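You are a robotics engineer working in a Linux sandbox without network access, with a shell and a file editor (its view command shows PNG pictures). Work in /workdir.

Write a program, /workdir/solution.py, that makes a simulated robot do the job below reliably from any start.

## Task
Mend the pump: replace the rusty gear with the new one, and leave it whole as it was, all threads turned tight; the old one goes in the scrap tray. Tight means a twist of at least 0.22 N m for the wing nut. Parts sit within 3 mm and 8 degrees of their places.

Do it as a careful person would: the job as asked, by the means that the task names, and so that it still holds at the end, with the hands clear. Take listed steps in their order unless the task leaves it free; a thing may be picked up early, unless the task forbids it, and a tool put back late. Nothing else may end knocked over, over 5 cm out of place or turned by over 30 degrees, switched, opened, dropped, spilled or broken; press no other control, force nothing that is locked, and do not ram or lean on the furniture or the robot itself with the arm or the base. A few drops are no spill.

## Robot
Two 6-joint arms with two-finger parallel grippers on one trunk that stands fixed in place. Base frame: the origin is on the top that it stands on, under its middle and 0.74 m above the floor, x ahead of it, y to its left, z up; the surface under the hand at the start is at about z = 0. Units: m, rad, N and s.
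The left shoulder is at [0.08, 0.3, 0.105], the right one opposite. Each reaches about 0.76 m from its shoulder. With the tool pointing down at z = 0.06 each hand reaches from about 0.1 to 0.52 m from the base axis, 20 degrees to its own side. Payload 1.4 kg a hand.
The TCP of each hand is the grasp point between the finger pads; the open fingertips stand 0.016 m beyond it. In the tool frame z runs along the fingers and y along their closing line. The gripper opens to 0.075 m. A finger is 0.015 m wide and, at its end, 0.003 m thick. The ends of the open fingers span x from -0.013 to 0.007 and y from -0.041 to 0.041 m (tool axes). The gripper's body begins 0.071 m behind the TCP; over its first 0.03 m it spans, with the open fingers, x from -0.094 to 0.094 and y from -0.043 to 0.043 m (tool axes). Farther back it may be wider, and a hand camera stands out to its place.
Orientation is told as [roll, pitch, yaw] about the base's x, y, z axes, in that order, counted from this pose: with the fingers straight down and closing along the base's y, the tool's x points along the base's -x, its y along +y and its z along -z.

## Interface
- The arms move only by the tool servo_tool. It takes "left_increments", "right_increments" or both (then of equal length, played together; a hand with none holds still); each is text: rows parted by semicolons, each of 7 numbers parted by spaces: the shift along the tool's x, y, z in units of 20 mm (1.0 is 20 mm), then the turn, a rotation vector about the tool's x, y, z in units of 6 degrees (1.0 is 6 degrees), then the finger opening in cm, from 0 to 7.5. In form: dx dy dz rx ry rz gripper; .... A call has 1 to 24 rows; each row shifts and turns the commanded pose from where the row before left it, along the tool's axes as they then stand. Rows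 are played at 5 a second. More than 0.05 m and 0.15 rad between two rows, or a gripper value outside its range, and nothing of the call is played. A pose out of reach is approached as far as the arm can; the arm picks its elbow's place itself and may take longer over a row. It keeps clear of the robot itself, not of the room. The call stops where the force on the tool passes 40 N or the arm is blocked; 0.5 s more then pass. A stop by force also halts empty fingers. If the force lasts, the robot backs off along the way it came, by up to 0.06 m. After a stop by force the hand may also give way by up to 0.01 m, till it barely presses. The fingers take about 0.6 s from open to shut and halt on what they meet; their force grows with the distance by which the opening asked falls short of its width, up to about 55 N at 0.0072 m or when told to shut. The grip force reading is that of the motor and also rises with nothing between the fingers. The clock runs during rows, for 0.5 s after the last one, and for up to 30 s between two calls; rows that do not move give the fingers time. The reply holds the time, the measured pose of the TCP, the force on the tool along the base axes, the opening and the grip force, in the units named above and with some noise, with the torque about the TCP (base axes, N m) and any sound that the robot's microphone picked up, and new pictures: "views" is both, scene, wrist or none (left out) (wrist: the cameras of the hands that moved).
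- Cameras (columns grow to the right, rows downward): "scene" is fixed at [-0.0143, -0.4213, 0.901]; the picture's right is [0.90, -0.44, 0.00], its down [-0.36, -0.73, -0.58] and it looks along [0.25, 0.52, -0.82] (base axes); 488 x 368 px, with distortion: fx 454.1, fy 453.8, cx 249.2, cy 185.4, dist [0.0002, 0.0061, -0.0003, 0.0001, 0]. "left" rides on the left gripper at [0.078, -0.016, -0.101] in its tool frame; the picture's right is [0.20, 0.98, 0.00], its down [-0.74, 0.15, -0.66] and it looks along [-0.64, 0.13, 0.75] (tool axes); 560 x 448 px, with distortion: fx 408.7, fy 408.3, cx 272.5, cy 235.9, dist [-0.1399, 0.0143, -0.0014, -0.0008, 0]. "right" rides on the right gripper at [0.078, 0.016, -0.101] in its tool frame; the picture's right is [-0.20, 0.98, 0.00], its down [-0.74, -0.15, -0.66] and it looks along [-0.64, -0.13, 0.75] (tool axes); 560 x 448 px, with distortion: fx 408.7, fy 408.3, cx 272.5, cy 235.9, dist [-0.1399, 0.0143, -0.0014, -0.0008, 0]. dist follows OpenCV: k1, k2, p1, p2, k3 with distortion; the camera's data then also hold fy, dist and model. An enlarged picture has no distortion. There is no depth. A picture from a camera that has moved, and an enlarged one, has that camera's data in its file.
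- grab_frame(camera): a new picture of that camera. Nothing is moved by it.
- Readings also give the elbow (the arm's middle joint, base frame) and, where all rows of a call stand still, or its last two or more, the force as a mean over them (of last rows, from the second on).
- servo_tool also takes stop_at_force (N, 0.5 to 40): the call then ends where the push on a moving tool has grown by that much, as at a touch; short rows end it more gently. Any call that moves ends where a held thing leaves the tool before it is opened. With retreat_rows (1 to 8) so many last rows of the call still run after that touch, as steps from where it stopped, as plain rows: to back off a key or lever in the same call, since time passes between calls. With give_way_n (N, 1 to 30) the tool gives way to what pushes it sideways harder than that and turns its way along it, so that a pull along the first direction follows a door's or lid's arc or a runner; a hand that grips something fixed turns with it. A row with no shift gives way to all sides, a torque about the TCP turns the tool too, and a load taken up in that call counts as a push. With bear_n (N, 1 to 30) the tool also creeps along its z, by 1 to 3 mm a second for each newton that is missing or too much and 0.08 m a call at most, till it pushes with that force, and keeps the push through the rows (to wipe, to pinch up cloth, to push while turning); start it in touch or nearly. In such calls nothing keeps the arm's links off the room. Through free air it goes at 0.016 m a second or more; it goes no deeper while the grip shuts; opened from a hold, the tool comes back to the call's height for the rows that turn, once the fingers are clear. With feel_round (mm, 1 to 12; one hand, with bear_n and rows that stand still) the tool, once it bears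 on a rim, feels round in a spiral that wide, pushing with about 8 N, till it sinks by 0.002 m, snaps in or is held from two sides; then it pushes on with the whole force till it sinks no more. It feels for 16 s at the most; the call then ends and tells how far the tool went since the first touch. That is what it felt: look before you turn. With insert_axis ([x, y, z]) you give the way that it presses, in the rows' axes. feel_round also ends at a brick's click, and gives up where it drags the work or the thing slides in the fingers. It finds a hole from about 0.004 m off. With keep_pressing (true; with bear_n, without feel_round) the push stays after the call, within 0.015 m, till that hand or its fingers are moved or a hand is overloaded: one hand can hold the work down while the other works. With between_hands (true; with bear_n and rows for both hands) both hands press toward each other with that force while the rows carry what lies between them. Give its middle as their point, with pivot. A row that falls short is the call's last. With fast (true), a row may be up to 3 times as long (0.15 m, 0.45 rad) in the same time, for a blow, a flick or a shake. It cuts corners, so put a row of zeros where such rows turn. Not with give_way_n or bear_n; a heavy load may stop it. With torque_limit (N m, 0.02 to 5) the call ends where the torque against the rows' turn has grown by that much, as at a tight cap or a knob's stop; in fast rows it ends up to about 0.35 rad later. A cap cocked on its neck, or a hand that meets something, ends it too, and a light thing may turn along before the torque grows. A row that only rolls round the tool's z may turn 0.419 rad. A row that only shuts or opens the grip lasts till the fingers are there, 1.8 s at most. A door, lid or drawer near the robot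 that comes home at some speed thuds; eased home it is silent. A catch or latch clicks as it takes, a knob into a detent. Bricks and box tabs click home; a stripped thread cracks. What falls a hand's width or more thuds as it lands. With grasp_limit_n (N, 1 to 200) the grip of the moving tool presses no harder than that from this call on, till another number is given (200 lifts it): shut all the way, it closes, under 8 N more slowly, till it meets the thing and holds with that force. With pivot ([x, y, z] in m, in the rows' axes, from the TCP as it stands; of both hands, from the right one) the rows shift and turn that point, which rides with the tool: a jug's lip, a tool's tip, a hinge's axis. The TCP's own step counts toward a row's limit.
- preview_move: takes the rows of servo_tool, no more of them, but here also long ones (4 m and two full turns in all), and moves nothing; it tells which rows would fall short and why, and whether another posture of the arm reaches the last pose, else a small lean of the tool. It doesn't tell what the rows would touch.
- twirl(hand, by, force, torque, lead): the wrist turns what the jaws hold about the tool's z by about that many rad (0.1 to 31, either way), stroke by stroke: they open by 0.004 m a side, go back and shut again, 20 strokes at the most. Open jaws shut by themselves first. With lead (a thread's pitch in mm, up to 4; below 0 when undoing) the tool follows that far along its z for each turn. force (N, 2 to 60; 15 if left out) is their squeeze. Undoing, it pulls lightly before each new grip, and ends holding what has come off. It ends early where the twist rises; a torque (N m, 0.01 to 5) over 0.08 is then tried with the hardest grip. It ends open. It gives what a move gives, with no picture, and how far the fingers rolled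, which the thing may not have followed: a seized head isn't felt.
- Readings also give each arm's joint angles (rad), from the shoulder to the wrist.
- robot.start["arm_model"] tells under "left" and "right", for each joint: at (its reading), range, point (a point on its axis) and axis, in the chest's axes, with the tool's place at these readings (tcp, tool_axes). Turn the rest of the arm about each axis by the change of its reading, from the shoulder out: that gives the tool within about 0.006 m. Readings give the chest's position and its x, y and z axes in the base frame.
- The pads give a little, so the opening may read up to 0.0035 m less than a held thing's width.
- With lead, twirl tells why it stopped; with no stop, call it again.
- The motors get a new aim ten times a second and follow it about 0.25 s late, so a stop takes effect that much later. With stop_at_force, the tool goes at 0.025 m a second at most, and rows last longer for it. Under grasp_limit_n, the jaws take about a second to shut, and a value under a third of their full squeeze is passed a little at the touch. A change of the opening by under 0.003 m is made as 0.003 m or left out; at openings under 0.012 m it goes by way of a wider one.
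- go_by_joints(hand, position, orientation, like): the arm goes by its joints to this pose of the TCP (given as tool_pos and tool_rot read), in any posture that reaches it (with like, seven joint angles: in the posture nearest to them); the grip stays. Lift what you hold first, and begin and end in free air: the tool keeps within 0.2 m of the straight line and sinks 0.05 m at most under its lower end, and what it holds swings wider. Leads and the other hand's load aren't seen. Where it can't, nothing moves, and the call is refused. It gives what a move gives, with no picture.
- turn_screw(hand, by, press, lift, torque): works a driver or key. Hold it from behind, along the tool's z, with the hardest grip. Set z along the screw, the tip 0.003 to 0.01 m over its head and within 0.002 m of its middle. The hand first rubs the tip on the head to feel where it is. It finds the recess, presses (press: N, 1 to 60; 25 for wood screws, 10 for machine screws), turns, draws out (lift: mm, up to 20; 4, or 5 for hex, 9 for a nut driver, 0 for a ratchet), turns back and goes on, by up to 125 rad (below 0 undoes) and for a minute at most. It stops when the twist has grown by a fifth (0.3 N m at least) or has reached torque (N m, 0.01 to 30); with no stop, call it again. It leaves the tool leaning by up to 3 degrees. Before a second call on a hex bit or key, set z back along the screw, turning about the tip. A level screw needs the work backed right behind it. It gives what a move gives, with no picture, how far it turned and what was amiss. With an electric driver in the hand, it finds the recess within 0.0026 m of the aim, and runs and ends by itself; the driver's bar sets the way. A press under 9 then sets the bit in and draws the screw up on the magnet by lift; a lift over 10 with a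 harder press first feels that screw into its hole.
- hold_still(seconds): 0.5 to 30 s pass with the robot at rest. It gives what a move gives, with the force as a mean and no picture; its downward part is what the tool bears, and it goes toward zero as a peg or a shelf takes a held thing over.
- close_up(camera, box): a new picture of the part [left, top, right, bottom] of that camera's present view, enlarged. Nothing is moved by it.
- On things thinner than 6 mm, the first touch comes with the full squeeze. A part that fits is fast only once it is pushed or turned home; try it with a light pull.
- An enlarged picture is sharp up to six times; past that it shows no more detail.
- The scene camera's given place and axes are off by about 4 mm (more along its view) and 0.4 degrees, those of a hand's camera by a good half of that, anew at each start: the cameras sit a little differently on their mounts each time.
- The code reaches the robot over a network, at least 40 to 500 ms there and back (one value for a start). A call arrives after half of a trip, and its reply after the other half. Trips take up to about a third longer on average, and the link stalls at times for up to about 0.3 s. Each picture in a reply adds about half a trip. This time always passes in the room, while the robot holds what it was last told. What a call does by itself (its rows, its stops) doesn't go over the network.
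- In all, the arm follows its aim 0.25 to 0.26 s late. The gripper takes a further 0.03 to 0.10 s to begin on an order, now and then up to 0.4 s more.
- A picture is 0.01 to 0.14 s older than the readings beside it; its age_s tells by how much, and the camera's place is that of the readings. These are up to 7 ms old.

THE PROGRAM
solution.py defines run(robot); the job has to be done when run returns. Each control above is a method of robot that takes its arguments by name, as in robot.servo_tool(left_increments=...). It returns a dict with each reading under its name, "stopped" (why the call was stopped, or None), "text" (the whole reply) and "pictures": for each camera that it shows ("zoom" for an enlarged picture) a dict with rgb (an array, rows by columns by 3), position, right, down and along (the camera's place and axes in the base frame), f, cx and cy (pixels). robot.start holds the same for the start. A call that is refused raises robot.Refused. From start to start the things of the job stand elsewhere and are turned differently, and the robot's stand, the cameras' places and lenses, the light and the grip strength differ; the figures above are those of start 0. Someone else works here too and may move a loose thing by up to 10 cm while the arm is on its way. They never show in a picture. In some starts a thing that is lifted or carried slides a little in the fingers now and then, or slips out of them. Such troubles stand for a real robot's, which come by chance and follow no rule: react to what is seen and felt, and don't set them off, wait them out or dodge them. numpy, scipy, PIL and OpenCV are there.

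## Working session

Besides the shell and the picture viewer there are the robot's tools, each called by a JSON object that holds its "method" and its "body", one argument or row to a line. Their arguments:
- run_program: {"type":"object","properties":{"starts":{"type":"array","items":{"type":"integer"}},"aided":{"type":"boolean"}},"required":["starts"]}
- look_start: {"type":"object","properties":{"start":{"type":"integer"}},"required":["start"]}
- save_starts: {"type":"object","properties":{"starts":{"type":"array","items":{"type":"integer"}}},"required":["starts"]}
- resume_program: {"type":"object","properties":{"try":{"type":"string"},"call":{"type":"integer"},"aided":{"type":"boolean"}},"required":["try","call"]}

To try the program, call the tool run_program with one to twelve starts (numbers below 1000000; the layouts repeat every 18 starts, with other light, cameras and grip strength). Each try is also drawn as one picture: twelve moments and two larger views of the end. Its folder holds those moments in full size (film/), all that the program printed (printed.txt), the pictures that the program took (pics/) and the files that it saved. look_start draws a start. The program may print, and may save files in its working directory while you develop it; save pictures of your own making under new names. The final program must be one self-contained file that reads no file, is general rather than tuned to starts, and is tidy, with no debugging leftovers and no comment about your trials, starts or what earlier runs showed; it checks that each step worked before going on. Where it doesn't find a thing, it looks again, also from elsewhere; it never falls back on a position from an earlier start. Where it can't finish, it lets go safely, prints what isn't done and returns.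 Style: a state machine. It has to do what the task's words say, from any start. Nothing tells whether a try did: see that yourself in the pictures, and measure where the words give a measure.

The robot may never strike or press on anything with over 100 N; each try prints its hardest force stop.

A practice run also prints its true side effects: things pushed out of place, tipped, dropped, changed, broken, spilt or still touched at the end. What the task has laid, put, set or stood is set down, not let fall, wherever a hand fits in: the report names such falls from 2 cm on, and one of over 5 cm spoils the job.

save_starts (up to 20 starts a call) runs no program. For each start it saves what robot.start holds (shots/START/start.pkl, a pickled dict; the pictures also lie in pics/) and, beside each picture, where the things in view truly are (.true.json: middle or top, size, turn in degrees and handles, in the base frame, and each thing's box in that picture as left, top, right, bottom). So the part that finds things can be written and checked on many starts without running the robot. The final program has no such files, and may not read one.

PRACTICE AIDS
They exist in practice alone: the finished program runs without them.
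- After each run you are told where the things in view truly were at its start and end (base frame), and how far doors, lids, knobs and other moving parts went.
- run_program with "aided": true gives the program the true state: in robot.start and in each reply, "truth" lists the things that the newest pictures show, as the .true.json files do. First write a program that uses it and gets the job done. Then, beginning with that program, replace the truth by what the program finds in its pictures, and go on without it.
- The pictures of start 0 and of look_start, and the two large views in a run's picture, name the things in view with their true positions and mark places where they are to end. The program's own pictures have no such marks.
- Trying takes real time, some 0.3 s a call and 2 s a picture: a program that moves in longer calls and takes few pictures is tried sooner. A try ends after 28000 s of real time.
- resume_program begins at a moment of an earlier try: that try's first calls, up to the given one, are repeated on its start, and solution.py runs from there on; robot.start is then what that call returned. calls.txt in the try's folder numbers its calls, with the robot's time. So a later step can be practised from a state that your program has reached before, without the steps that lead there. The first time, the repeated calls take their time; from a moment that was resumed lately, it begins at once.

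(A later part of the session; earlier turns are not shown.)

View /workdir/tmp/a.png

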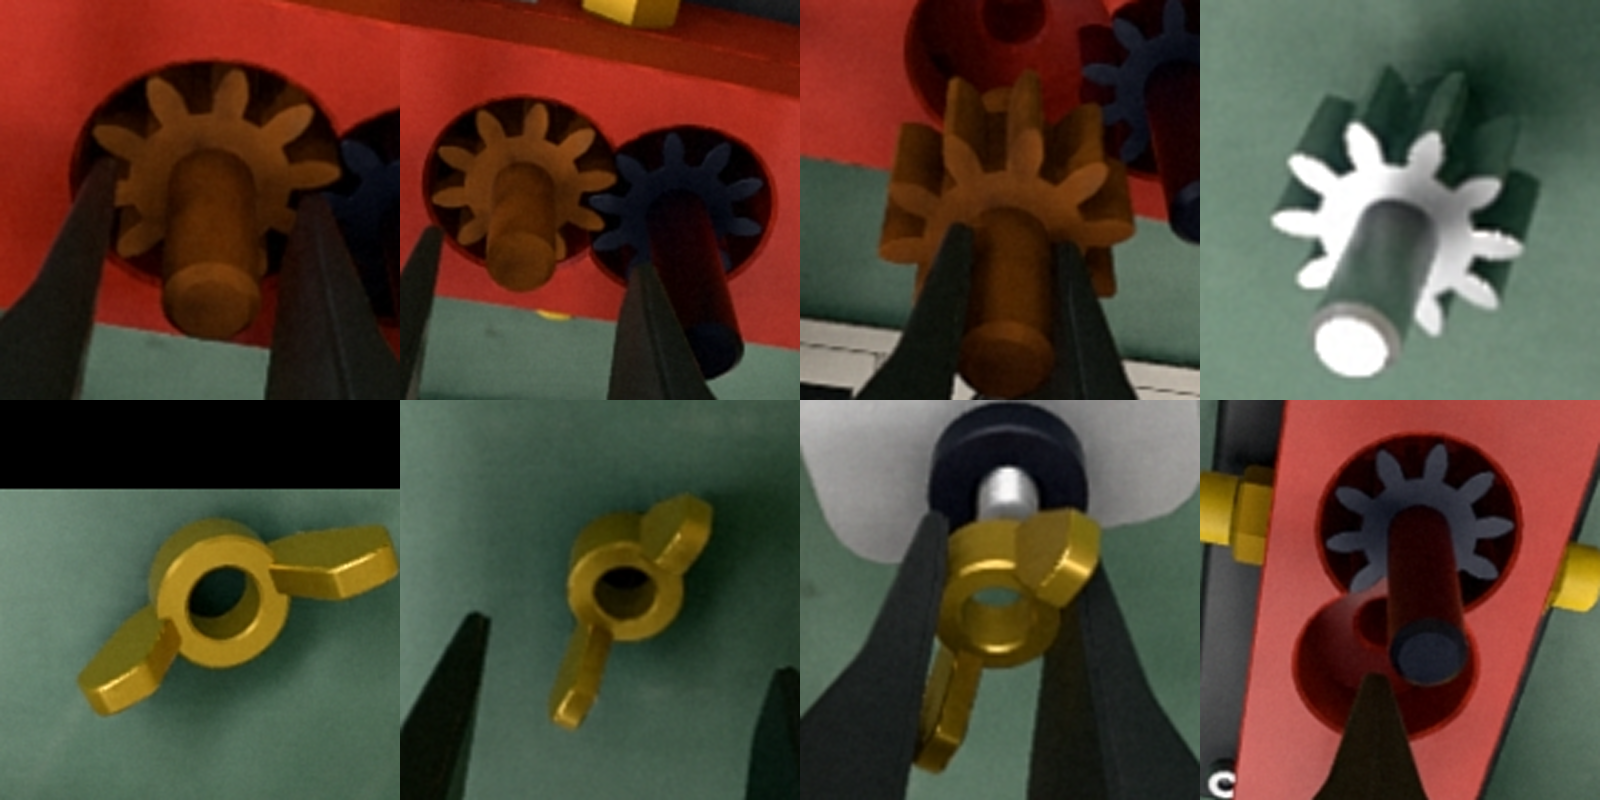

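```bash
cd /workdir && ls && wc -l src/*.py dev/*
```

```text
__pycache__
dev
pics
runs
shots
solution.py
src
start0
tmp
   96 src/a_geom.py
  259 src/b_fit.py
   65 src/c_models.py
   79 src/d_arm.py
  170 src/e_hand.py
   42 dev/base0.py
   43 dev/dbg.py
   50 dev/dv.py
   19 dev/e1.py
   14 dev/e2.py
   12 dev/e3.py
   23 dev/e4.py
   21 dev/e5.py
   15 dev/e6.py
   31 dev/e7.py
   65 dev/e8.py
   25 dev/e9.py
   37 dev/hand0.py
   40 dev/hand1.py
   32 dev/kin0.py
    2 dev/mk.sh
   15 dev/mont.py
    3 dev/sh.sh
   30 dev/vis0.py
 1188 total
```

```bash
cd /workdir && cat src/a_geom.py src/b_fit.py src/c_models.py
```

```text
"""Mend the pump: strip it, swap the rusty gear for the new one, build it up and tighten the wing nuts.

The arms' readings are several millimetres and degrees off, so every step is measured in the hand's
camera: solid models of the pump, the parts and the fingers are fitted to the edges in its pictures.
"""
import copy

import cv2
import numpy as np
from scipy.spatial.transform import Rotation

MM = 0.001
DEG = np.pi / 180
UP = np.array([0.0, 0.0, 1.0])
FINGERS_DOWN = np.diag([-1.0, 1.0, -1.0])


# ---------------------------------------------------------------- geometry

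def unit(v):
    v = np.asarray(v, float)
    return v / (np.linalg.norm(v, axis=-1, keepdims=True) + 1e-12)


def norm(v):
    return float(np.linalg.norm(v))


def wrap(angle, period=2 * np.pi):
    return (angle + period / 2) % period - period / 2


def turn(vector):
    """Rotation matrix of a rotation vector."""
    return cv2.Rodrigues(np.asarray(vector, float))[0]


def turn_vector(R):
    return Rotation.from_matrix(R).as_rotvec()


def about_z(angle):
    return turn(UP * angle)


def swing(a, b):
    """The smallest rotation that takes direction a to direction b."""
    axis = np.cross(a, b)
    return turn(unit(axis) * np.arctan2(norm(axis), np.dot(a, b)))


def frame(position=(0, 0, 0), R=np.eye(3)):
    T = np.eye(4)
    T[:3, :3], T[:3, 3] = R, position
    return T


def flat(x, y, z=0.0, yaw=0.0):
    return frame((x, y, z), about_z(yaw))


def inv(T):
    return frame(-T[:3, :3].T @ T[:3, 3], T[:3, :3].T)


def apply(T, points):
    return np.asarray(points, float) @ T[:3, :3].T + T[:3, 3]


def shifted(T, shift):
    return frame(T[:3, 3] + shift, T[:3, :3])


def nudged(T, step, pivot):
    """T turned by step[3:] about the pivot and shifted by step[:3], all in the outer frame."""
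    R = turn(step[3:])
    return frame(R @ (T[:3, 3] - pivot) + pivot + step[:3], R @ T[:3, :3])


def gap(A, B):
    """Shift and rotation vector that lead from pose A to pose B."""
    return np.r_[B[:3, 3] - A[:3, 3], turn_vector(B[:3, :3] @ A[:3, :3].T)]


def blend(A, B, share):
    return nudged(A, gap(A, B) * share, A[:3, 3])


def yaw_of(T):
    return float(np.arctan2(T[1, 0], T[0, 0]))


def tilt_of(T):
    return float(np.arccos(np.clip(T[2, 2], -1, 1)))


# ---------------------------------------------------------------- pictures and model fitting

class View:
    """One picture with its camera. pose is the camera's place as believed; hidden marks the robot's pixels."""

    def __init__(self, picture):
        self.rgb = np.ascontiguousarray(picture['rgb'])
        self.height, self.width = self.rgb.shape[:2]
        self.f = np.array([picture['f'], picture.get('fy', picture['f'])], float)
        self.centre = np.array([picture['cx'], picture['cy']], float) - 0.5
        self.dist = np.array(picture.get('dist', np.zeros(5)), float)
        u, _, v = np.linalg.svd(np.array([picture[k] for k in ('right', 'down', 'along')], float).T)
        self.pose = frame(picture['position'], u @ v)
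        self.hidden = np.zeros((self.height, self.width), bool)
        self.smoothed = {}

    def pixels(self, points):
        """Pixels of points that are given in the camera's own frame."""
        depth = np.maximum(points[..., 2], 1e-3)
        x, y = np.clip(points[..., 0] / depth, -1.3, 1.3), np.clip(points[..., 1] / depth, -1.3, 1.3)
        k1, k2, p1, p2, k3 = self.dist
        r = x * x + y * y
        bent = np.stack([x * k + 2 * p1 * x * y + p2 * (r + 2 * x * x),
                         y * k + p1 * (r + 2 * y * y) + 2 * p2 * x * y], -1)
        return bent * self.f + self.centre

    def project(self, points):
        return self.pixels(apply(inv(self.pose), points))

    def on_level(self, pixels, z):
        """Where the rays through these pixels meet the level plane at height z."""
        K = np.array([[self.f[0], 0, self.centre[0]], [0, self.f[1], self.centre[1]], [0, 0, 1]])
        xy = cv2.undistortPoints(np.asarray(pixels, float).reshape(-1, 1, 2), K, self.dist)[:, 0]
        rays = np.c_[xy, np.ones(len(xy))] @ self.pose[:3, :3].T
        return self.pose[:3, 3] + rays * ((z - self.pose[2, 3]) / np.minimum(rays[:, 2], -1e-3))[:, None]

    def shows(self, pixels, margin=2):
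        u, v = np.moveaxis(np.round(pixels).astype(int), -1, 0)
        inside = (u >= margin) & (v >= margin) & (u < self.width - margin) & (v < self.height - margin)
        return inside & ~self.hidden[np.clip(v, 0, self.height - 1), np.clip(u, 0, self.width - 1)]

    def sample(self, pixels, blur):
        if blur not in self.smoothed:
            self.smoothed[blur] = cv2.GaussianBlur(tone(self.rgb), (0, 0), blur)
        rows = np.asarray(pixels, np.float32).reshape(-1, pixels.shape[-2], 2)
        values = cv2.remap(self.smoothed[blur], rows, None, cv2.INTER_LINEAR, borderMode=cv2.BORDER_REPLICATE)
        return values.reshape(pixels.shape[:-1] + (3,))


def tone(rgb):
    """Brightness and two colour differences, on a log scale so that lighting and colour casts only add."""
    mix = np.array([[0.33, 0.9, 0.4], [0.34, -0.9, 0.4], [0.33, 0.0, -0.8]], np.float32)
    return np.log(np.asarray(rgb, np.float32) + 25) @ mix


class Prism:
    """A convex outline drawn out from z0 to z1 (or tapered to an upper one), with its end and side colours."""

    def __init__(self, outline, z0, z1, top, side=None, upper=None, place=np.eye(4), weight=1.0, spacing=1.6 * MM):
        self.low, self.high = (apply(place, np.c_[corners, np.full(len(corners), z)])
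                               for corners, z in ((outline, z0), (outline if upper is None else upper, z1)))
        sides, axis = np.roll(self.low, -1, 0) - self.low, place[:3, 2]
        self.normals = np.vstack([unit(np.cross(sides, self.high - self.low)), axis, -axis])
        self.offsets = (self.normals * np.vstack([self.low, self.high[0], self.low[0]])).sum(1)
        self.middle = (self.low.mean(0) + self.high.mean(0)) / 2
        self.radius = np.linalg.norm(np.vstack([self.low, self.high]) - self.middle, axis=1).max()
        self.tones = tone([top, top if side is None else side])
        self.weight, self.spacing = weight, spacing
        ends = np.r_[0, np.cumsum(np.linalg.norm(sides, axis=1))]
        count = max(int(ends[-1] / spacing), 8)
        steps = np.interp((np.arange(count) + 0.5) * ends[-1] / count, ends, np.arange(len(ends)))
        self.rim_side, share = steps.astype(int), (steps % 1)[:, None]
        self.rims = [ring[self.rim_side] * (1 - share) + np.roll(ring, -1, 0)[self.rim_side] * share
                     for ring in (self.high, self.low)]
        self.rim_ways = unit(sides)[self.rim_side]

    def moved(self, T):
        other = copy.copy(self)
        other.low, other.high, other.middle = apply(T, self.low), apply(T, self.high), apply(T, self.middle)
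        other.rims, other.rim_ways = [apply(T, rim) for rim in self.rims], self.rim_ways @ T[:3, :3].T
        other.normals = self.normals @ T[:3, :3].T
        other.offsets = self.offsets + other.normals @ T[:3, 3]
        return other

    def clearance(self, points):
        """About how far each point lies outside; below 0 within."""
        return (points @ self.normals.T - self.offsets).max(-1)

    def edges(self, eye):
        """Points and directions of the edges that can show from the eye."""
        facing = self.normals @ eye > self.offsets
        points, ways = [], []
        for rim, end_faces in zip(self.rims, facing[-2:]):
            keep = facing[self.rim_side] | end_faces
            points.append(rim[keep])
            ways.append(self.rim_ways[keep])
        for i in np.flatnonzero(facing[:-2] != np.roll(facing[:-2], 1)):
            way = self.high[i] - self.low[i]
            count = int(norm(way) / self.spacing)
            points.append(self.low[i] + np.outer((np.arange(count) + 0.5) / max(count, 1), way))
            ways.append(np.tile(unit(way), (count, 1)))
        return np.vstack(points), np.vstack(ways)

    def hit(self, eye, rays):
        """Distance along each unit ray to the prism (inf where it misses) and whether a side is hit."""
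        distance, on_side = np.full(len(rays), np.inf), np.zeros(len(rays), int)
        to_middle = self.middle - eye
        near = np.flatnonzero((rays @ to_middle) ** 2 > to_middle @ to_middle - self.radius ** 2)
        if len(near):
            slope = rays[near] @ self.normals.T
            t = (self.offsets - self.normals @ eye) / np.where(np.abs(slope) < 1e-12, 1e-12, slope)
            entries = np.where(slope < 0, t, -np.inf)
            enter, leave = entries.max(1), np.where(slope >= 0, t, np.inf).min(1)
            distance[near] = np.where((enter < leave) & (enter > 0), enter, np.inf)
            on_side[near] = entries.argmax(1) < len(self.normals) - 2
        return distance, on_side


def cast(view, bodies, rays):
    """For rays in the camera's frame: the distance, tone, and the number of the face that each one meets."""
    distance, face = np.full(len(rays), np.inf), np.full(len(rays), -2)
    tones = np.tile(tone(TABLE), (len(rays), 1))
    number = 0
    for model, pose in bodies:
        camera = inv(pose) @ view.pose
        local = rays @ camera[:3, :3].T
        for prism in model:
            t, on_side = prism.hit(camera[:3, 3], local)
            nearer = t < distance
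            distance[nearer], face[nearer] = t[nearer], 2 * number + on_side[nearer]
            tones[nearer] = prism.tones[on_side[nearer]]
            number += 1
    return distance, tones, face


class Outline:
    """The visible edges of a model in a view, each with the change of tone that is expected across it."""

    def __init__(self, view, model, pose, others=(), most=700, clip=True):
        self.view = view
        to_camera = inv(view.pose) @ pose
        eye = inv(to_camera)[:3, 3]
        found = [prism.edges(eye) for prism in model]
        owner = np.concatenate([np.full(len(p), i) for i, (p, _) in enumerate(found)])
        points, ways = (np.vstack(x) for x in zip(*found))
        weight = np.array([prism.weight for prism in model])[owner]
        seen = apply(to_camera, points)
        keep = np.flatnonzero((weight > 0) & (seen[:, 2] > 0.02) & (view.shows(view.pixels(seen)) | (not clip)))
        if len(keep) > 2 * most:
            keep = keep[np.linspace(0, len(keep) - 1, 2 * most).astype(int)]
        owner, points, ways, weight, seen = owner[keep], points[keep], ways[keep], weight[keep], seen[keep]
        rays = unit(seen)
        across = unit(np.cross(rays, ways @ to_camera[:3, :3].T)) * 1.2 / view.f[0]
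        sides = unit(np.vstack([rays - across, rays + across]))
        distance, tones, face = (np.stack(np.split(x, 2)) for x in cast(view, [(model, pose), *others], sides))
        depth = np.linalg.norm(seen, axis=1)
        slack = 1.5 * MM + 4 * depth / view.f[0]
        keep = ((face[0] != face[1]) & (distance.min(0) > depth - slack)
                & ((face // 2 == owner) & (distance < depth + 3 * slack)).any(0))
        change = tones[1] - tones[0]
        strength = np.linalg.norm(change, axis=1)
        keep = np.flatnonzero(keep & (strength > 0.1))
        if len(keep) > most:
            keep = keep[np.linspace(0, len(keep) - 1, most).astype(int)]
        self.points, self.change, self.owner = points[keep], unit(change[keep]), owner[keep]
        self.weight = weight[keep] * np.clip(strength[keep] / 0.5, 0.4, 1)
        self.normals = unit(view.pixels(rays[keep] + across[keep]) - view.pixels(rays[keep]))

    def __len__(self):
        return len(self.points)

    def at(self, pose):
        return self.view.project(apply(pose, self.points))

    def response(self, pixels, blur):
        """How well the picture shows the expected edge at pixels (edges x tries x 2): -1 to 1."""
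        step = self.normals[:, None] * max(blur, 1.0) * 1.2
        seen = self.view.sample(pixels + step, blur) - self.view.sample(pixels - step, blur)
        like = (seen * self.change[:, None]).sum(-1)
        return like / (np.linalg.norm(seen, axis=-1) + 0.2) * self.view.shows(pixels), like

    def scores(self, poses, blur):
        """Mean edge response for each of these poses, all near the one that the outline was made for."""
        if not len(self):
            return np.zeros(len(poses))
        moves = inv(self.view.pose) @ np.asarray(poses)
        seen = np.einsum('kij,nj->nki', moves[:, :3, :3], self.points) + moves[:, :3, 3]
        return self.weight @ self.response(self.view.pixels(seen), blur)[0] / self.weight.sum()

    def matches(self, pose, reach):
        """For each edge the offset along its normal to the best edge in the picture, and a weight."""
        offsets = np.linspace(-reach, reach, 2 * min(int(2 * reach), 14) + 1)
        pixels = self.at(pose)[:, None] + offsets[None, :, None] * self.normals[:, None]
        quality, like = self.response(pixels, 0.8 if reach < 8 else 1.6)
        merit = np.maximum(quality, 0) * np.sqrt(np.maximum(like, 0))
        best = (merit * np.exp(-0.5 * (offsets / reach) ** 2)).argmax(1)
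        rows, inner = np.arange(len(best)), np.clip(best, 1, len(offsets) - 2)
        a, b, c = like[rows, inner - 1], like[rows, inner], like[rows, inner + 1]
        fine = np.clip((a - c) / np.minimum(2 * (a - 2 * b + c), -1e-6), -1, 1)
        weight = np.clip(quality[rows, best] * 2 - 0.2, 0, 1) * (best == inner) * self.weight
        return offsets[inner] + fine * (offsets[1] - offsets[0]), weight


class Fit:
    """A fitted pose with its mean edge response, its number of edge points and its covariance."""

    def __init__(self, pose, score, edges, information):
        self.pose, self.score, self.edges, self.doubt = pose, score, edges, np.linalg.inv(information)


def spread(shift, angle, axes=np.eye(3)):
    """A covariance of shift and turn from their standard errors (mm and degrees) along these axes."""
    scaled = np.kron(np.eye(2), axes) * np.r_[np.ones(3) * shift * MM, np.ones(3) * angle * DEG]
    return scaled @ scaled.T


def refine(view, model, pose, doubt, pivot=(0, 0, 0), others=(), reaches=(10, 6, 4, 2.5), prior=None):
    """Pull a model onto the picture's edges. doubt: the prior's covariance of shift and turn (base axes)."""
    prior = pose if prior is None else prior
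    stiffness = np.linalg.inv(doubt)
    information, outline = stiffness, None
    for reach in reaches:
        outline = Outline(view, model, pose, others)
        if len(outline) < 8:
            return Fit(pose, 0.0, len(outline), stiffness)
        offsets, trust = outline.matches(pose, reach)
        targets = outline.at(pose) + offsets[:, None] * outline.normals
        for _ in range(4):
            centre, here = apply(pose, pivot), outline.at(pose)
            miss = ((targets - here) * outline.normals).sum(1)
            slopes = np.stack([((outline.at(nudged(pose, step, centre)) - here) * outline.normals).sum(1)
                               for step in np.eye(6) * 1e-5], 1) / 1e-5
            weight = trust / (1 + (miss / (0.3 * reach)) ** 2) ** 2 / max(0.35 * reach, 2.0) ** 2
            information = slopes.T @ (slopes * weight[:, None]) + stiffness
            back = np.r_[apply(prior, pivot) - centre, gap(pose, prior)[3:]]
            pose = nudged(pose, np.linalg.solve(information, slopes.T @ (weight * miss) + stiffness @ back), centre)
    return Fit(pose, float(outline.scores([pose], 0.8)[0]), len(outline), information)


def slide(view, model, pose, span, others=(), pivot=(0, 0, 0), axes=None):
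    """The best place for a model within span of its pose, sought across the line of sight or along two axes."""
    centre = apply(pose, pivot)
    sight = centre - view.pose[:3, 3]
    if axes is None:
        first = unit(np.cross(view.pose[:3, 1], sight))
        axes = np.array([first, unit(np.cross(sight, first))])
    pixel = norm(sight) / view.f[0]
    step = max(span / 14, 1.5 * pixel)
    ticks = np.arange(-int(span / step), int(span / step) + 1) * step
    shifts = np.stack(np.meshgrid(ticks, ticks), -1).reshape(-1, 2) @ axes
    poses = np.tile(pose, (len(shifts), 1, 1))
    poses[:, :3, 3] += shifts
    blur = float(np.clip(np.round(0.7 * step / pixel), 1, 5))
    scores = Outline(view, model, pose, others, most=260, clip=False).scores(poses, blur)
    best = int(np.argmax(scores))
    return poses[best], float(scores[best])


# ---------------------------------------------------------------- the things, in millimetres

TABLE, RED, BRASS, DULL_BRASS = (105, 145, 122), (150, 45, 25), (185, 145, 45), (125, 95, 30)
ALLOY, DULL_ALLOY, BLACK, IRON = (180, 180, 188), (105, 115, 112), (25, 25, 32), (62, 62, 66)
STEEL, YELLOW = (195, 197, 203), (205, 170, 30)


def disc(x, y, radius, sides=24):
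    angles = np.arange(sides) * 2 * np.pi / sides
    return (np.c_[np.cos(angles), np.sin(angles)] * radius * 1.004 + (x, y)) * MM


def slab(length, width, radius):
    angles = np.linspace(0, np.pi / 2, 6)
    return np.vstack([np.c_[np.cos(angles + k * np.pi / 2), np.sin(angles + k * np.pi / 2)] * radius
                      + np.multiply(signs, (length / 2 - radius, width / 2 - radius))
                      for k, signs in enumerate([(1, 1), (-1, 1), (-1, -1), (1, -1)])]) * MM


def solid(outline, z0, z1, *colours, **options):
    return Prism(outline, z0 * MM, z1 * MM, *colours, **options)


def box(x0, x1, y0, y1):
    (x0, x1), (y0, y1) = sorted((x0, x1)), sorted((y0, y1))
    return np.array([(x1, y1), (x0, y1), (x0, y0), (x1, y0)]) * MM


# A finger's cross-sections from its tip back: tool z, x from and to, inner and outer face.
FINGER = [(14.6, -5.1, 6.3, 0.1, 2.8), (-9.5, -25.8, 6.3, 0.4, 7.1), (-56.7, -59, 6.8, 3.7, 25.4), (-72, -60, 10, 3.7, 25.4)]


def finger_model(opening):
    model = []
    for side in (-1, 1):
        rings = [(z, box(x0, x1, side * (opening / MM / 2 + y0), side * (opening / MM / 2 + y1)))
                 for z, x0, x1, y0, y1 in FINGER]
        for (z1, upper), (z0, lower), weight, spacing in zip(rings, rings[1:], (1, 1, 0), (0.5, 1.5, 9)):
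            model.append(solid(lower, z0, z1, (40, 42, 42), upper=upper, weight=weight, spacing=spacing * MM))
    return model


def hide(view, model, pose, margin):
    """Mark the pixels that a model covers, and a margin round them, as hidden."""
    mask = np.zeros(view.hidden.shape, np.uint8)
    for prism in model:
        corners = apply(inv(view.pose) @ pose, np.vstack([prism.low, prism.high]))
        if corners[:, 2].min() > 0.01:
            cv2.fillConvexPoly(mask, cv2.convexHull(np.round(view.pixels(corners)).astype(np.int32)), 1)
    view.hidden |= cv2.dilate(mask, cv2.getStructuringElement(cv2.MORPH_ELLIPSE, (2 * margin + 1,) * 2)) > 0


STUDS, DRIVE, IDLER = (-62, 62), -15, 15
CASE = slab(150, 55.8, 10.5)


def body_model():
    """The pump's fixed body on its foot; x runs along it, from the drive gear to the idler."""
    model = [solid(slab(198.7, 88.3, 3), 0, 9.2, IRON, BLACK), solid(CASE, 9.2, 55, RED, weight=0.7)]
    for side in (-1, 1):
        port = frame((0, 0, 25.5 * MM), turn((-side * np.pi / 2, 0, 0)))
        model += [solid(disc(0, 0, 9.9, 6), 28, 35, BRASS, place=port, weight=0.4),
                  solid(disc(0, 0, 7.9, 12), 35, 45.4, YELLOW, place=port)]
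        model += [solid(disc(88.1 * side, y, 4.8, 12), 9.2, 15, STEEL) for y in (-32, 32)]
    return model
```

```bash
cd /workdir && cat src/d_arm.py src/e_hand.py
```

```text
# ---------------------------------------------------------------- the arms

class Chain:
    """Kinematics of one arm (a swivel, three parallel hinges, a side hinge and a roll) from its description."""

    def __init__(self, start, hand):
        model, chest = start['arm_model'][hand], np.array(start['chest position'])
        self.joints = [i for i, axis in enumerate(model['axis']) if norm(axis) > 0.5]
        self.rest, self.limits = np.array(model['at'])[self.joints], np.array(model['range'])[self.joints]
        self.points, self.axes = np.array(model['point'])[self.joints] + chest, unit(model['axis'])[self.joints]
        u, _, v = np.linalg.svd(np.array(model['tool_axes']).T)
        self.tool = frame(model['tcp'] + chest, u @ v)
        askew = np.arcsin(self.axes[5] @ self.axes[3]) * np.sign(np.cross(self.axes[5], self.axes[4]) @ self.axes[3])
        square = nudged(np.eye(4), np.r_[0, 0, 0, self.axes[4] * askew], self.points[4])
        self.axes[5], self.points[5] = square[:3, :3] @ self.axes[5], apply(square, self.points[5])
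        self.tool, self.rest[4] = square @ self.tool, self.rest[4] + askew
        self.base = self.points[0] * (1, 1, 0)
        self.wrist = self.points[5] + self.axes[5] * ((self.points[4] - self.points[5]) @ self.axes[5])
        side = self.axes[4] * np.sign(self.axes[4, 0])
        self.wrist_axes = np.array([side, self.axes[1], np.cross(side, self.axes[1])]).T

    def forward(self, q):
        """The tool's pose, its Jacobian and the joints' places."""
        R, t, axes, points = np.eye(3), np.zeros(3), [], []
        for axis, point, angle in zip(self.axes, self.points, q - self.rest):
            axes.append(R @ axis)
            points.append(R @ point + t)
            step = turn(axis * angle)
            t, R = t + R @ (point - step @ point), R @ step
        pose, axes, points = frame(t, R) @ self.tool, np.array(axes), np.array(points)
        return pose, np.vstack([np.cross(axes, pose[:3, 3] - points).T, axes.T]), points

    def bearing(self, point):
        return float(np.arctan2(point[1] - self.base[1], point[0] - self.base[0]))

    def in_plane(self, point):
        return complex(norm((point - self.base)[:2]), point[2])

    def solve(self, pose):
        """Joint angles for a pose, elbow up and whatever the limits; None if it is too far away."""
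        move = pose @ inv(self.tool)
        wrist = apply(move, self.wrist)
        swivel = self.bearing(wrist) - self.bearing(self.wrist)
        R = self.wrist_axes.T @ about_z(-swivel) @ move[:3, :3] @ self.wrist_axes
        pitch, side, roll = np.arctan2(R[0, 2], R[2, 2]), np.arcsin(np.clip(-R[1, 2], -1, 1)), np.arctan2(R[1, 0], R[1, 1])
        shoulder, elbow, hinge = (self.in_plane(point) for point in self.points[1:4])
        upper, fore = elbow - shoulder, hinge - elbow
        span = self.in_plane(wrist) - (self.in_plane(self.wrist) - hinge) * np.exp(-1j * pitch) - shoulder
        cosine = (abs(upper) ** 2 + abs(span) ** 2 - abs(fore) ** 2) / (2 * abs(upper) * abs(span))
        if abs(cosine) > 0.995:
            return None
        lifted = abs(upper) * np.exp(1j * (np.angle(span) + np.arccos(cosine)))
        first, second = np.angle(upper / lifted), np.angle(fore / (span - lifted))
        signs = np.sign([self.axes[0, 2], 1, 1, 1, self.axes[4, 0], self.axes[5, 2]])
        return self.rest + signs * (swivel, first, second - first, pitch - second, side, roll)

    def slack(self, q):
        """How far the tightest joint is from its end, in rad; below 0 if out of reach."""
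        return -1.0 if q is None else float(np.minimum(q - self.limits[:, 0], self.limits[:, 1] - q).min())

    def room(self, pose):
        return self.slack(self.solve(pose))


def tool_pose(position, yaw, lean=0.0):
    """Fingers down and turned by yaw; lean tips them away from the hand's camera."""
    return frame(position, about_z(yaw) @ turn((0, -lean, 0)) @ FINGERS_DOWN)


def measure_mount(picture, tool, opening):
    """Where a hand's camera truly sits in the tool frame, from the fingers' outline in its picture."""
    view, fingers = View(picture), finger_model(opening)
    view.pose = inv(tool) @ view.pose
    view.hidden[int(0.83 * view.height):] = True
    start, _ = slide(view, fingers, np.eye(4), 9 * MM)
    fit = refine(view, fingers, start, spread(3, 0.2), reaches=(14, 8, 4, 2.5, 2.5), prior=np.eye(4))
    return inv(fit.pose) @ view.pose, fit.score


WIDE = 75 * MM


class Hand:
    """An arm with its gripper and camera. It takes and gives true poses, and learns what its readings are off by.

    errors holds six joint offsets, a shift of the base, a shift of the tool, and what is left at this posture.
    """
    LOCAL = spread(0.9, 0.3)

    def __init__(self, robot, side):
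        self.robot, self.side = robot, side
        self.chain = Chain(robot.start, side)
        self.errors, self.read = np.zeros(18), None
        self.note(robot.start)
        self.aim, self.trim, self.opening = self.read, np.zeros(6), min(self.width, WIDE)
        self.mount, self.mount_score = measure_mount(robot.start['pictures'][side], self.read, self.width)
        roots = np.diag(np.r_[np.multiply((1, 0.9, 0.7, 2.2, 1.7, 3), DEG), np.multiply((6, 6, 3, 1.3, 1, 1), MM), np.zeros(6)])
        roots[6:9, :6] = -self.slopes()[:3, :6] @ roots[:6, :6]
        self.doubt = roots @ roots.T
        self.doubt[12:, 12:] = self.LOCAL
        self.errors[8:10] = -2 * MM, -1.9 * MM

    def note(self, reply):
        def value(name):
            return np.array(reply[self.side + '_' + name])
        before = self.read
        self.read = frame(value('tool_pos'), Rotation.from_euler('xyz', value('tool_rot')).as_matrix() @ FINGERS_DOWN)
        self.angles = self.chain.solve(self.read)
        if self.angles is None:
            self.angles = value('joint angles')[self.chain.joints]
        self.width, self.force, self.torque = float(value('width')), value('force'), value('ft_torque')
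        self.stopped, self.picture = reply.get('stopped'), reply.get('pictures', {}).get(self.side)
        if before is not None:
            way = gap(before, self.read)
            kept = 0.9 * np.exp(-norm(way[:3]) / 0.15 - norm(way[3:]) / 1.5)
            self.errors[12:] *= kept
            self.doubt[12:] *= kept
            self.doubt[:, 12:] *= kept
            self.doubt[12:, 12:] += (1 - kept ** 2) * self.LOCAL

    def pose_at(self, angles):
        T = self.chain.forward(angles + self.errors[:6])[0]
        T = shifted(T, self.errors[6:9] + T[:3, :3] @ self.errors[9:12])
        return nudged(T, self.errors[12:], T[:3, 3])

    @property
    def pose(self):
        return self.pose_at(self.angles)

    @property
    def aimed(self):
        """The joint angles that the arm was last sent to."""
        angles = self.chain.solve(nudged(self.aim, -self.trim, self.aim[:3, 3]))
        return self.angles if angles is None else angles

    @property
    def goal(self):
        return self.pose_at(self.aimed)

    def angles_for(self, pose):
        T = nudged(pose, -self.errors[12:], pose[:3, 3])
        angles = self.chain.solve(shifted(T, -self.errors[6:9] - T[:3, :3] @ self.errors[9:12]))
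        return None if angles is None else angles - self.errors[:6]

    def room(self, *poses):
        """How far the joints stay from their ends at all these poses; below 0 if one is out of reach."""
        return min(self.chain.slack(self.angles_for(pose)) for pose in poses)

    def slopes(self):
        """How the true pose changes with the errors."""
        T, jacobian, _ = self.chain.forward(self.angles + self.errors[:6])
        return np.hstack([jacobian, np.eye(6)[:, :3], np.vstack([T[:3, :3], np.zeros((3, 3))]), np.eye(6)])

    def view(self):
        if self.picture is None:
            self.picture = self.robot.grab_frame(camera=self.side)['pictures'][self.side]
        return self.view_of(self.picture, self.pose, self.width)

    def view_of(self, picture, pose, width):
        view = View(picture)
        view.pose = pose @ self.mount
        view.hidden[int(0.83 * view.height):] = True
        hide(view, finger_model(width), pose, 4)
        return view

    def sight(self, model, pose, others=()):
        """Correct the errors by a look at something whose pose is known; tells whether it was seen."""
        view, slopes, here = self.view(), self.slopes(), self.pose
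        doubt = slopes @ self.doubt @ slopes.T
        middle = np.mean([prism.middle for prism in model], 0)
        span = 3 * np.sqrt(np.trace(doubt[:3, :3]) + np.trace(doubt[3:, 3:]) * norm(apply(pose, middle) - here[:3, 3]) ** 2)
        start, _ = slide(view, model, pose, span + 3 * MM, others, middle)
        fit = refine(view, model, start, doubt, apply(inv(pose), here[:3, 3]), others, (12, 8, 5, 3, 2.5), pose)
        if fit.score < 0.38 or fit.edges < 60:
            return False
        gain = self.doubt @ slopes.T @ np.linalg.inv(doubt)
        self.errors += gain @ gap(here, pose @ inv(fit.pose) @ here)
        self.doubt += gain @ (fit.doubt - doubt) @ gain.T
        return True

    def play(self, steps, look=False, **options):
        """Play steps of (joint angles, opening); None keeps either as it is. Tells why it stopped, if it did."""
        for first in range(0, len(steps), 24):
            aims, rows = [self.aim], []
            for angles, opening in steps[first:first + 24]:
                aim = aims[-1] if angles is None else self.chain.forward(angles)[0]
                aims.append(aim if angles is None else nudged(aim, self.trim, aim[:3, 3]))
                self.opening = self.opening if opening is None else float(np.clip(opening, 0, WIDE))
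                move = inv(aims[-2]) @ aims[-1]
                rows.append(np.r_[move[:3, 3] / 0.02, turn_vector(move[:3, :3]) / (6 * DEG), self.opening * 100])
            options[self.side + '_increments'] = ';'.join(' '.join('%.5f' % value for value in row) for row in rows)
            if look and first + 24 >= len(steps):
                options['views'] = 'wrist'
            reply = self.robot.servo_tool(**options)
            self.note(reply)
            self.aim = aims[-1]
            if "on the row's line" in reply['text'] or 'bear_n' in options:
                way = unit(aims[-1][:3, 3] - aims[0][:3, 3]) if self.stopped else self.read[:3, 2]
                self.aim = min(aims, key=lambda aim: norm(gap(aim, self.read) * (1, 1, 1, 0.1, 0.1, 0.1)))
                self.aim = shifted(self.aim, way * (way @ (self.read - self.aim)[:3, 3]))
            if (self.stopped and "on the row's line" not in reply['text']) or 'out of reach' in reply['text']:
                self.aim, self.trim = self.read, np.zeros(6)
            if self.stopped:
                break
        return self.stopped

    def steps(self, poses, opening=None):
        """Steps through these poses, each brought within the joints' ranges."""
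        steps = []
        for pose in poses:
            angles = self.angles_for(pose)
            if angles is not None:
                steps.append((np.clip(angles, self.chain.limits[:, 0] + 0.004, self.chain.limits[:, 1] - 0.004), opening))
        return steps

    def line(self, start, end, stride=25 * MM, angle=0.1):
        way = gap(start, end)
        count = int(np.ceil(max(norm(way[:3]) / stride, norm(way[3:]) / angle, 1)))
        return [blend(start, end, (i + 1) / count) for i in range(count)]

    def sweep(self, start, end):
        """Joint angles for rows that go evenly from one posture to another."""
        count = 1
        while True:
            way = np.linspace(start, end, count + 1)
            poses = [self.chain.forward(angles)[0] for angles in way]
            moves = np.array([gap(a, b) for a, b in zip(poses, poses[1:])])
            excess = max(np.linalg.norm(moves[:, :3], axis=1).max() / 0.032, np.linalg.norm(moves[:, 3:], axis=1).max() / 0.12)
            if excess <= 1:
                return list(way[1:])
            count = int(count * excess) + 1

    def move(self, pose, opening=None, stride=25 * MM, **options):
        return self.play(self.steps(self.line(self.goal, pose, stride), opening), **options)

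    def settle(self, pose, within=0.8 * MM, tries=3):
        """In free air: go to a pose close by, and aim off for what the soft joints leave undone."""
        for _ in range(tries):
            miss = gap(self.pose, pose)
            if norm(miss[:3]) < within and norm(miss[3:]) < within / 0.08:
                break
            goal = self.goal
            self.trim = self.trim + gap(self.pose, goal)
            self.play(self.steps(self.line(goal, pose)))

    def grip(self, opening, rows=2, **options):
        return self.play([(None, opening)] * rows, **options)
```

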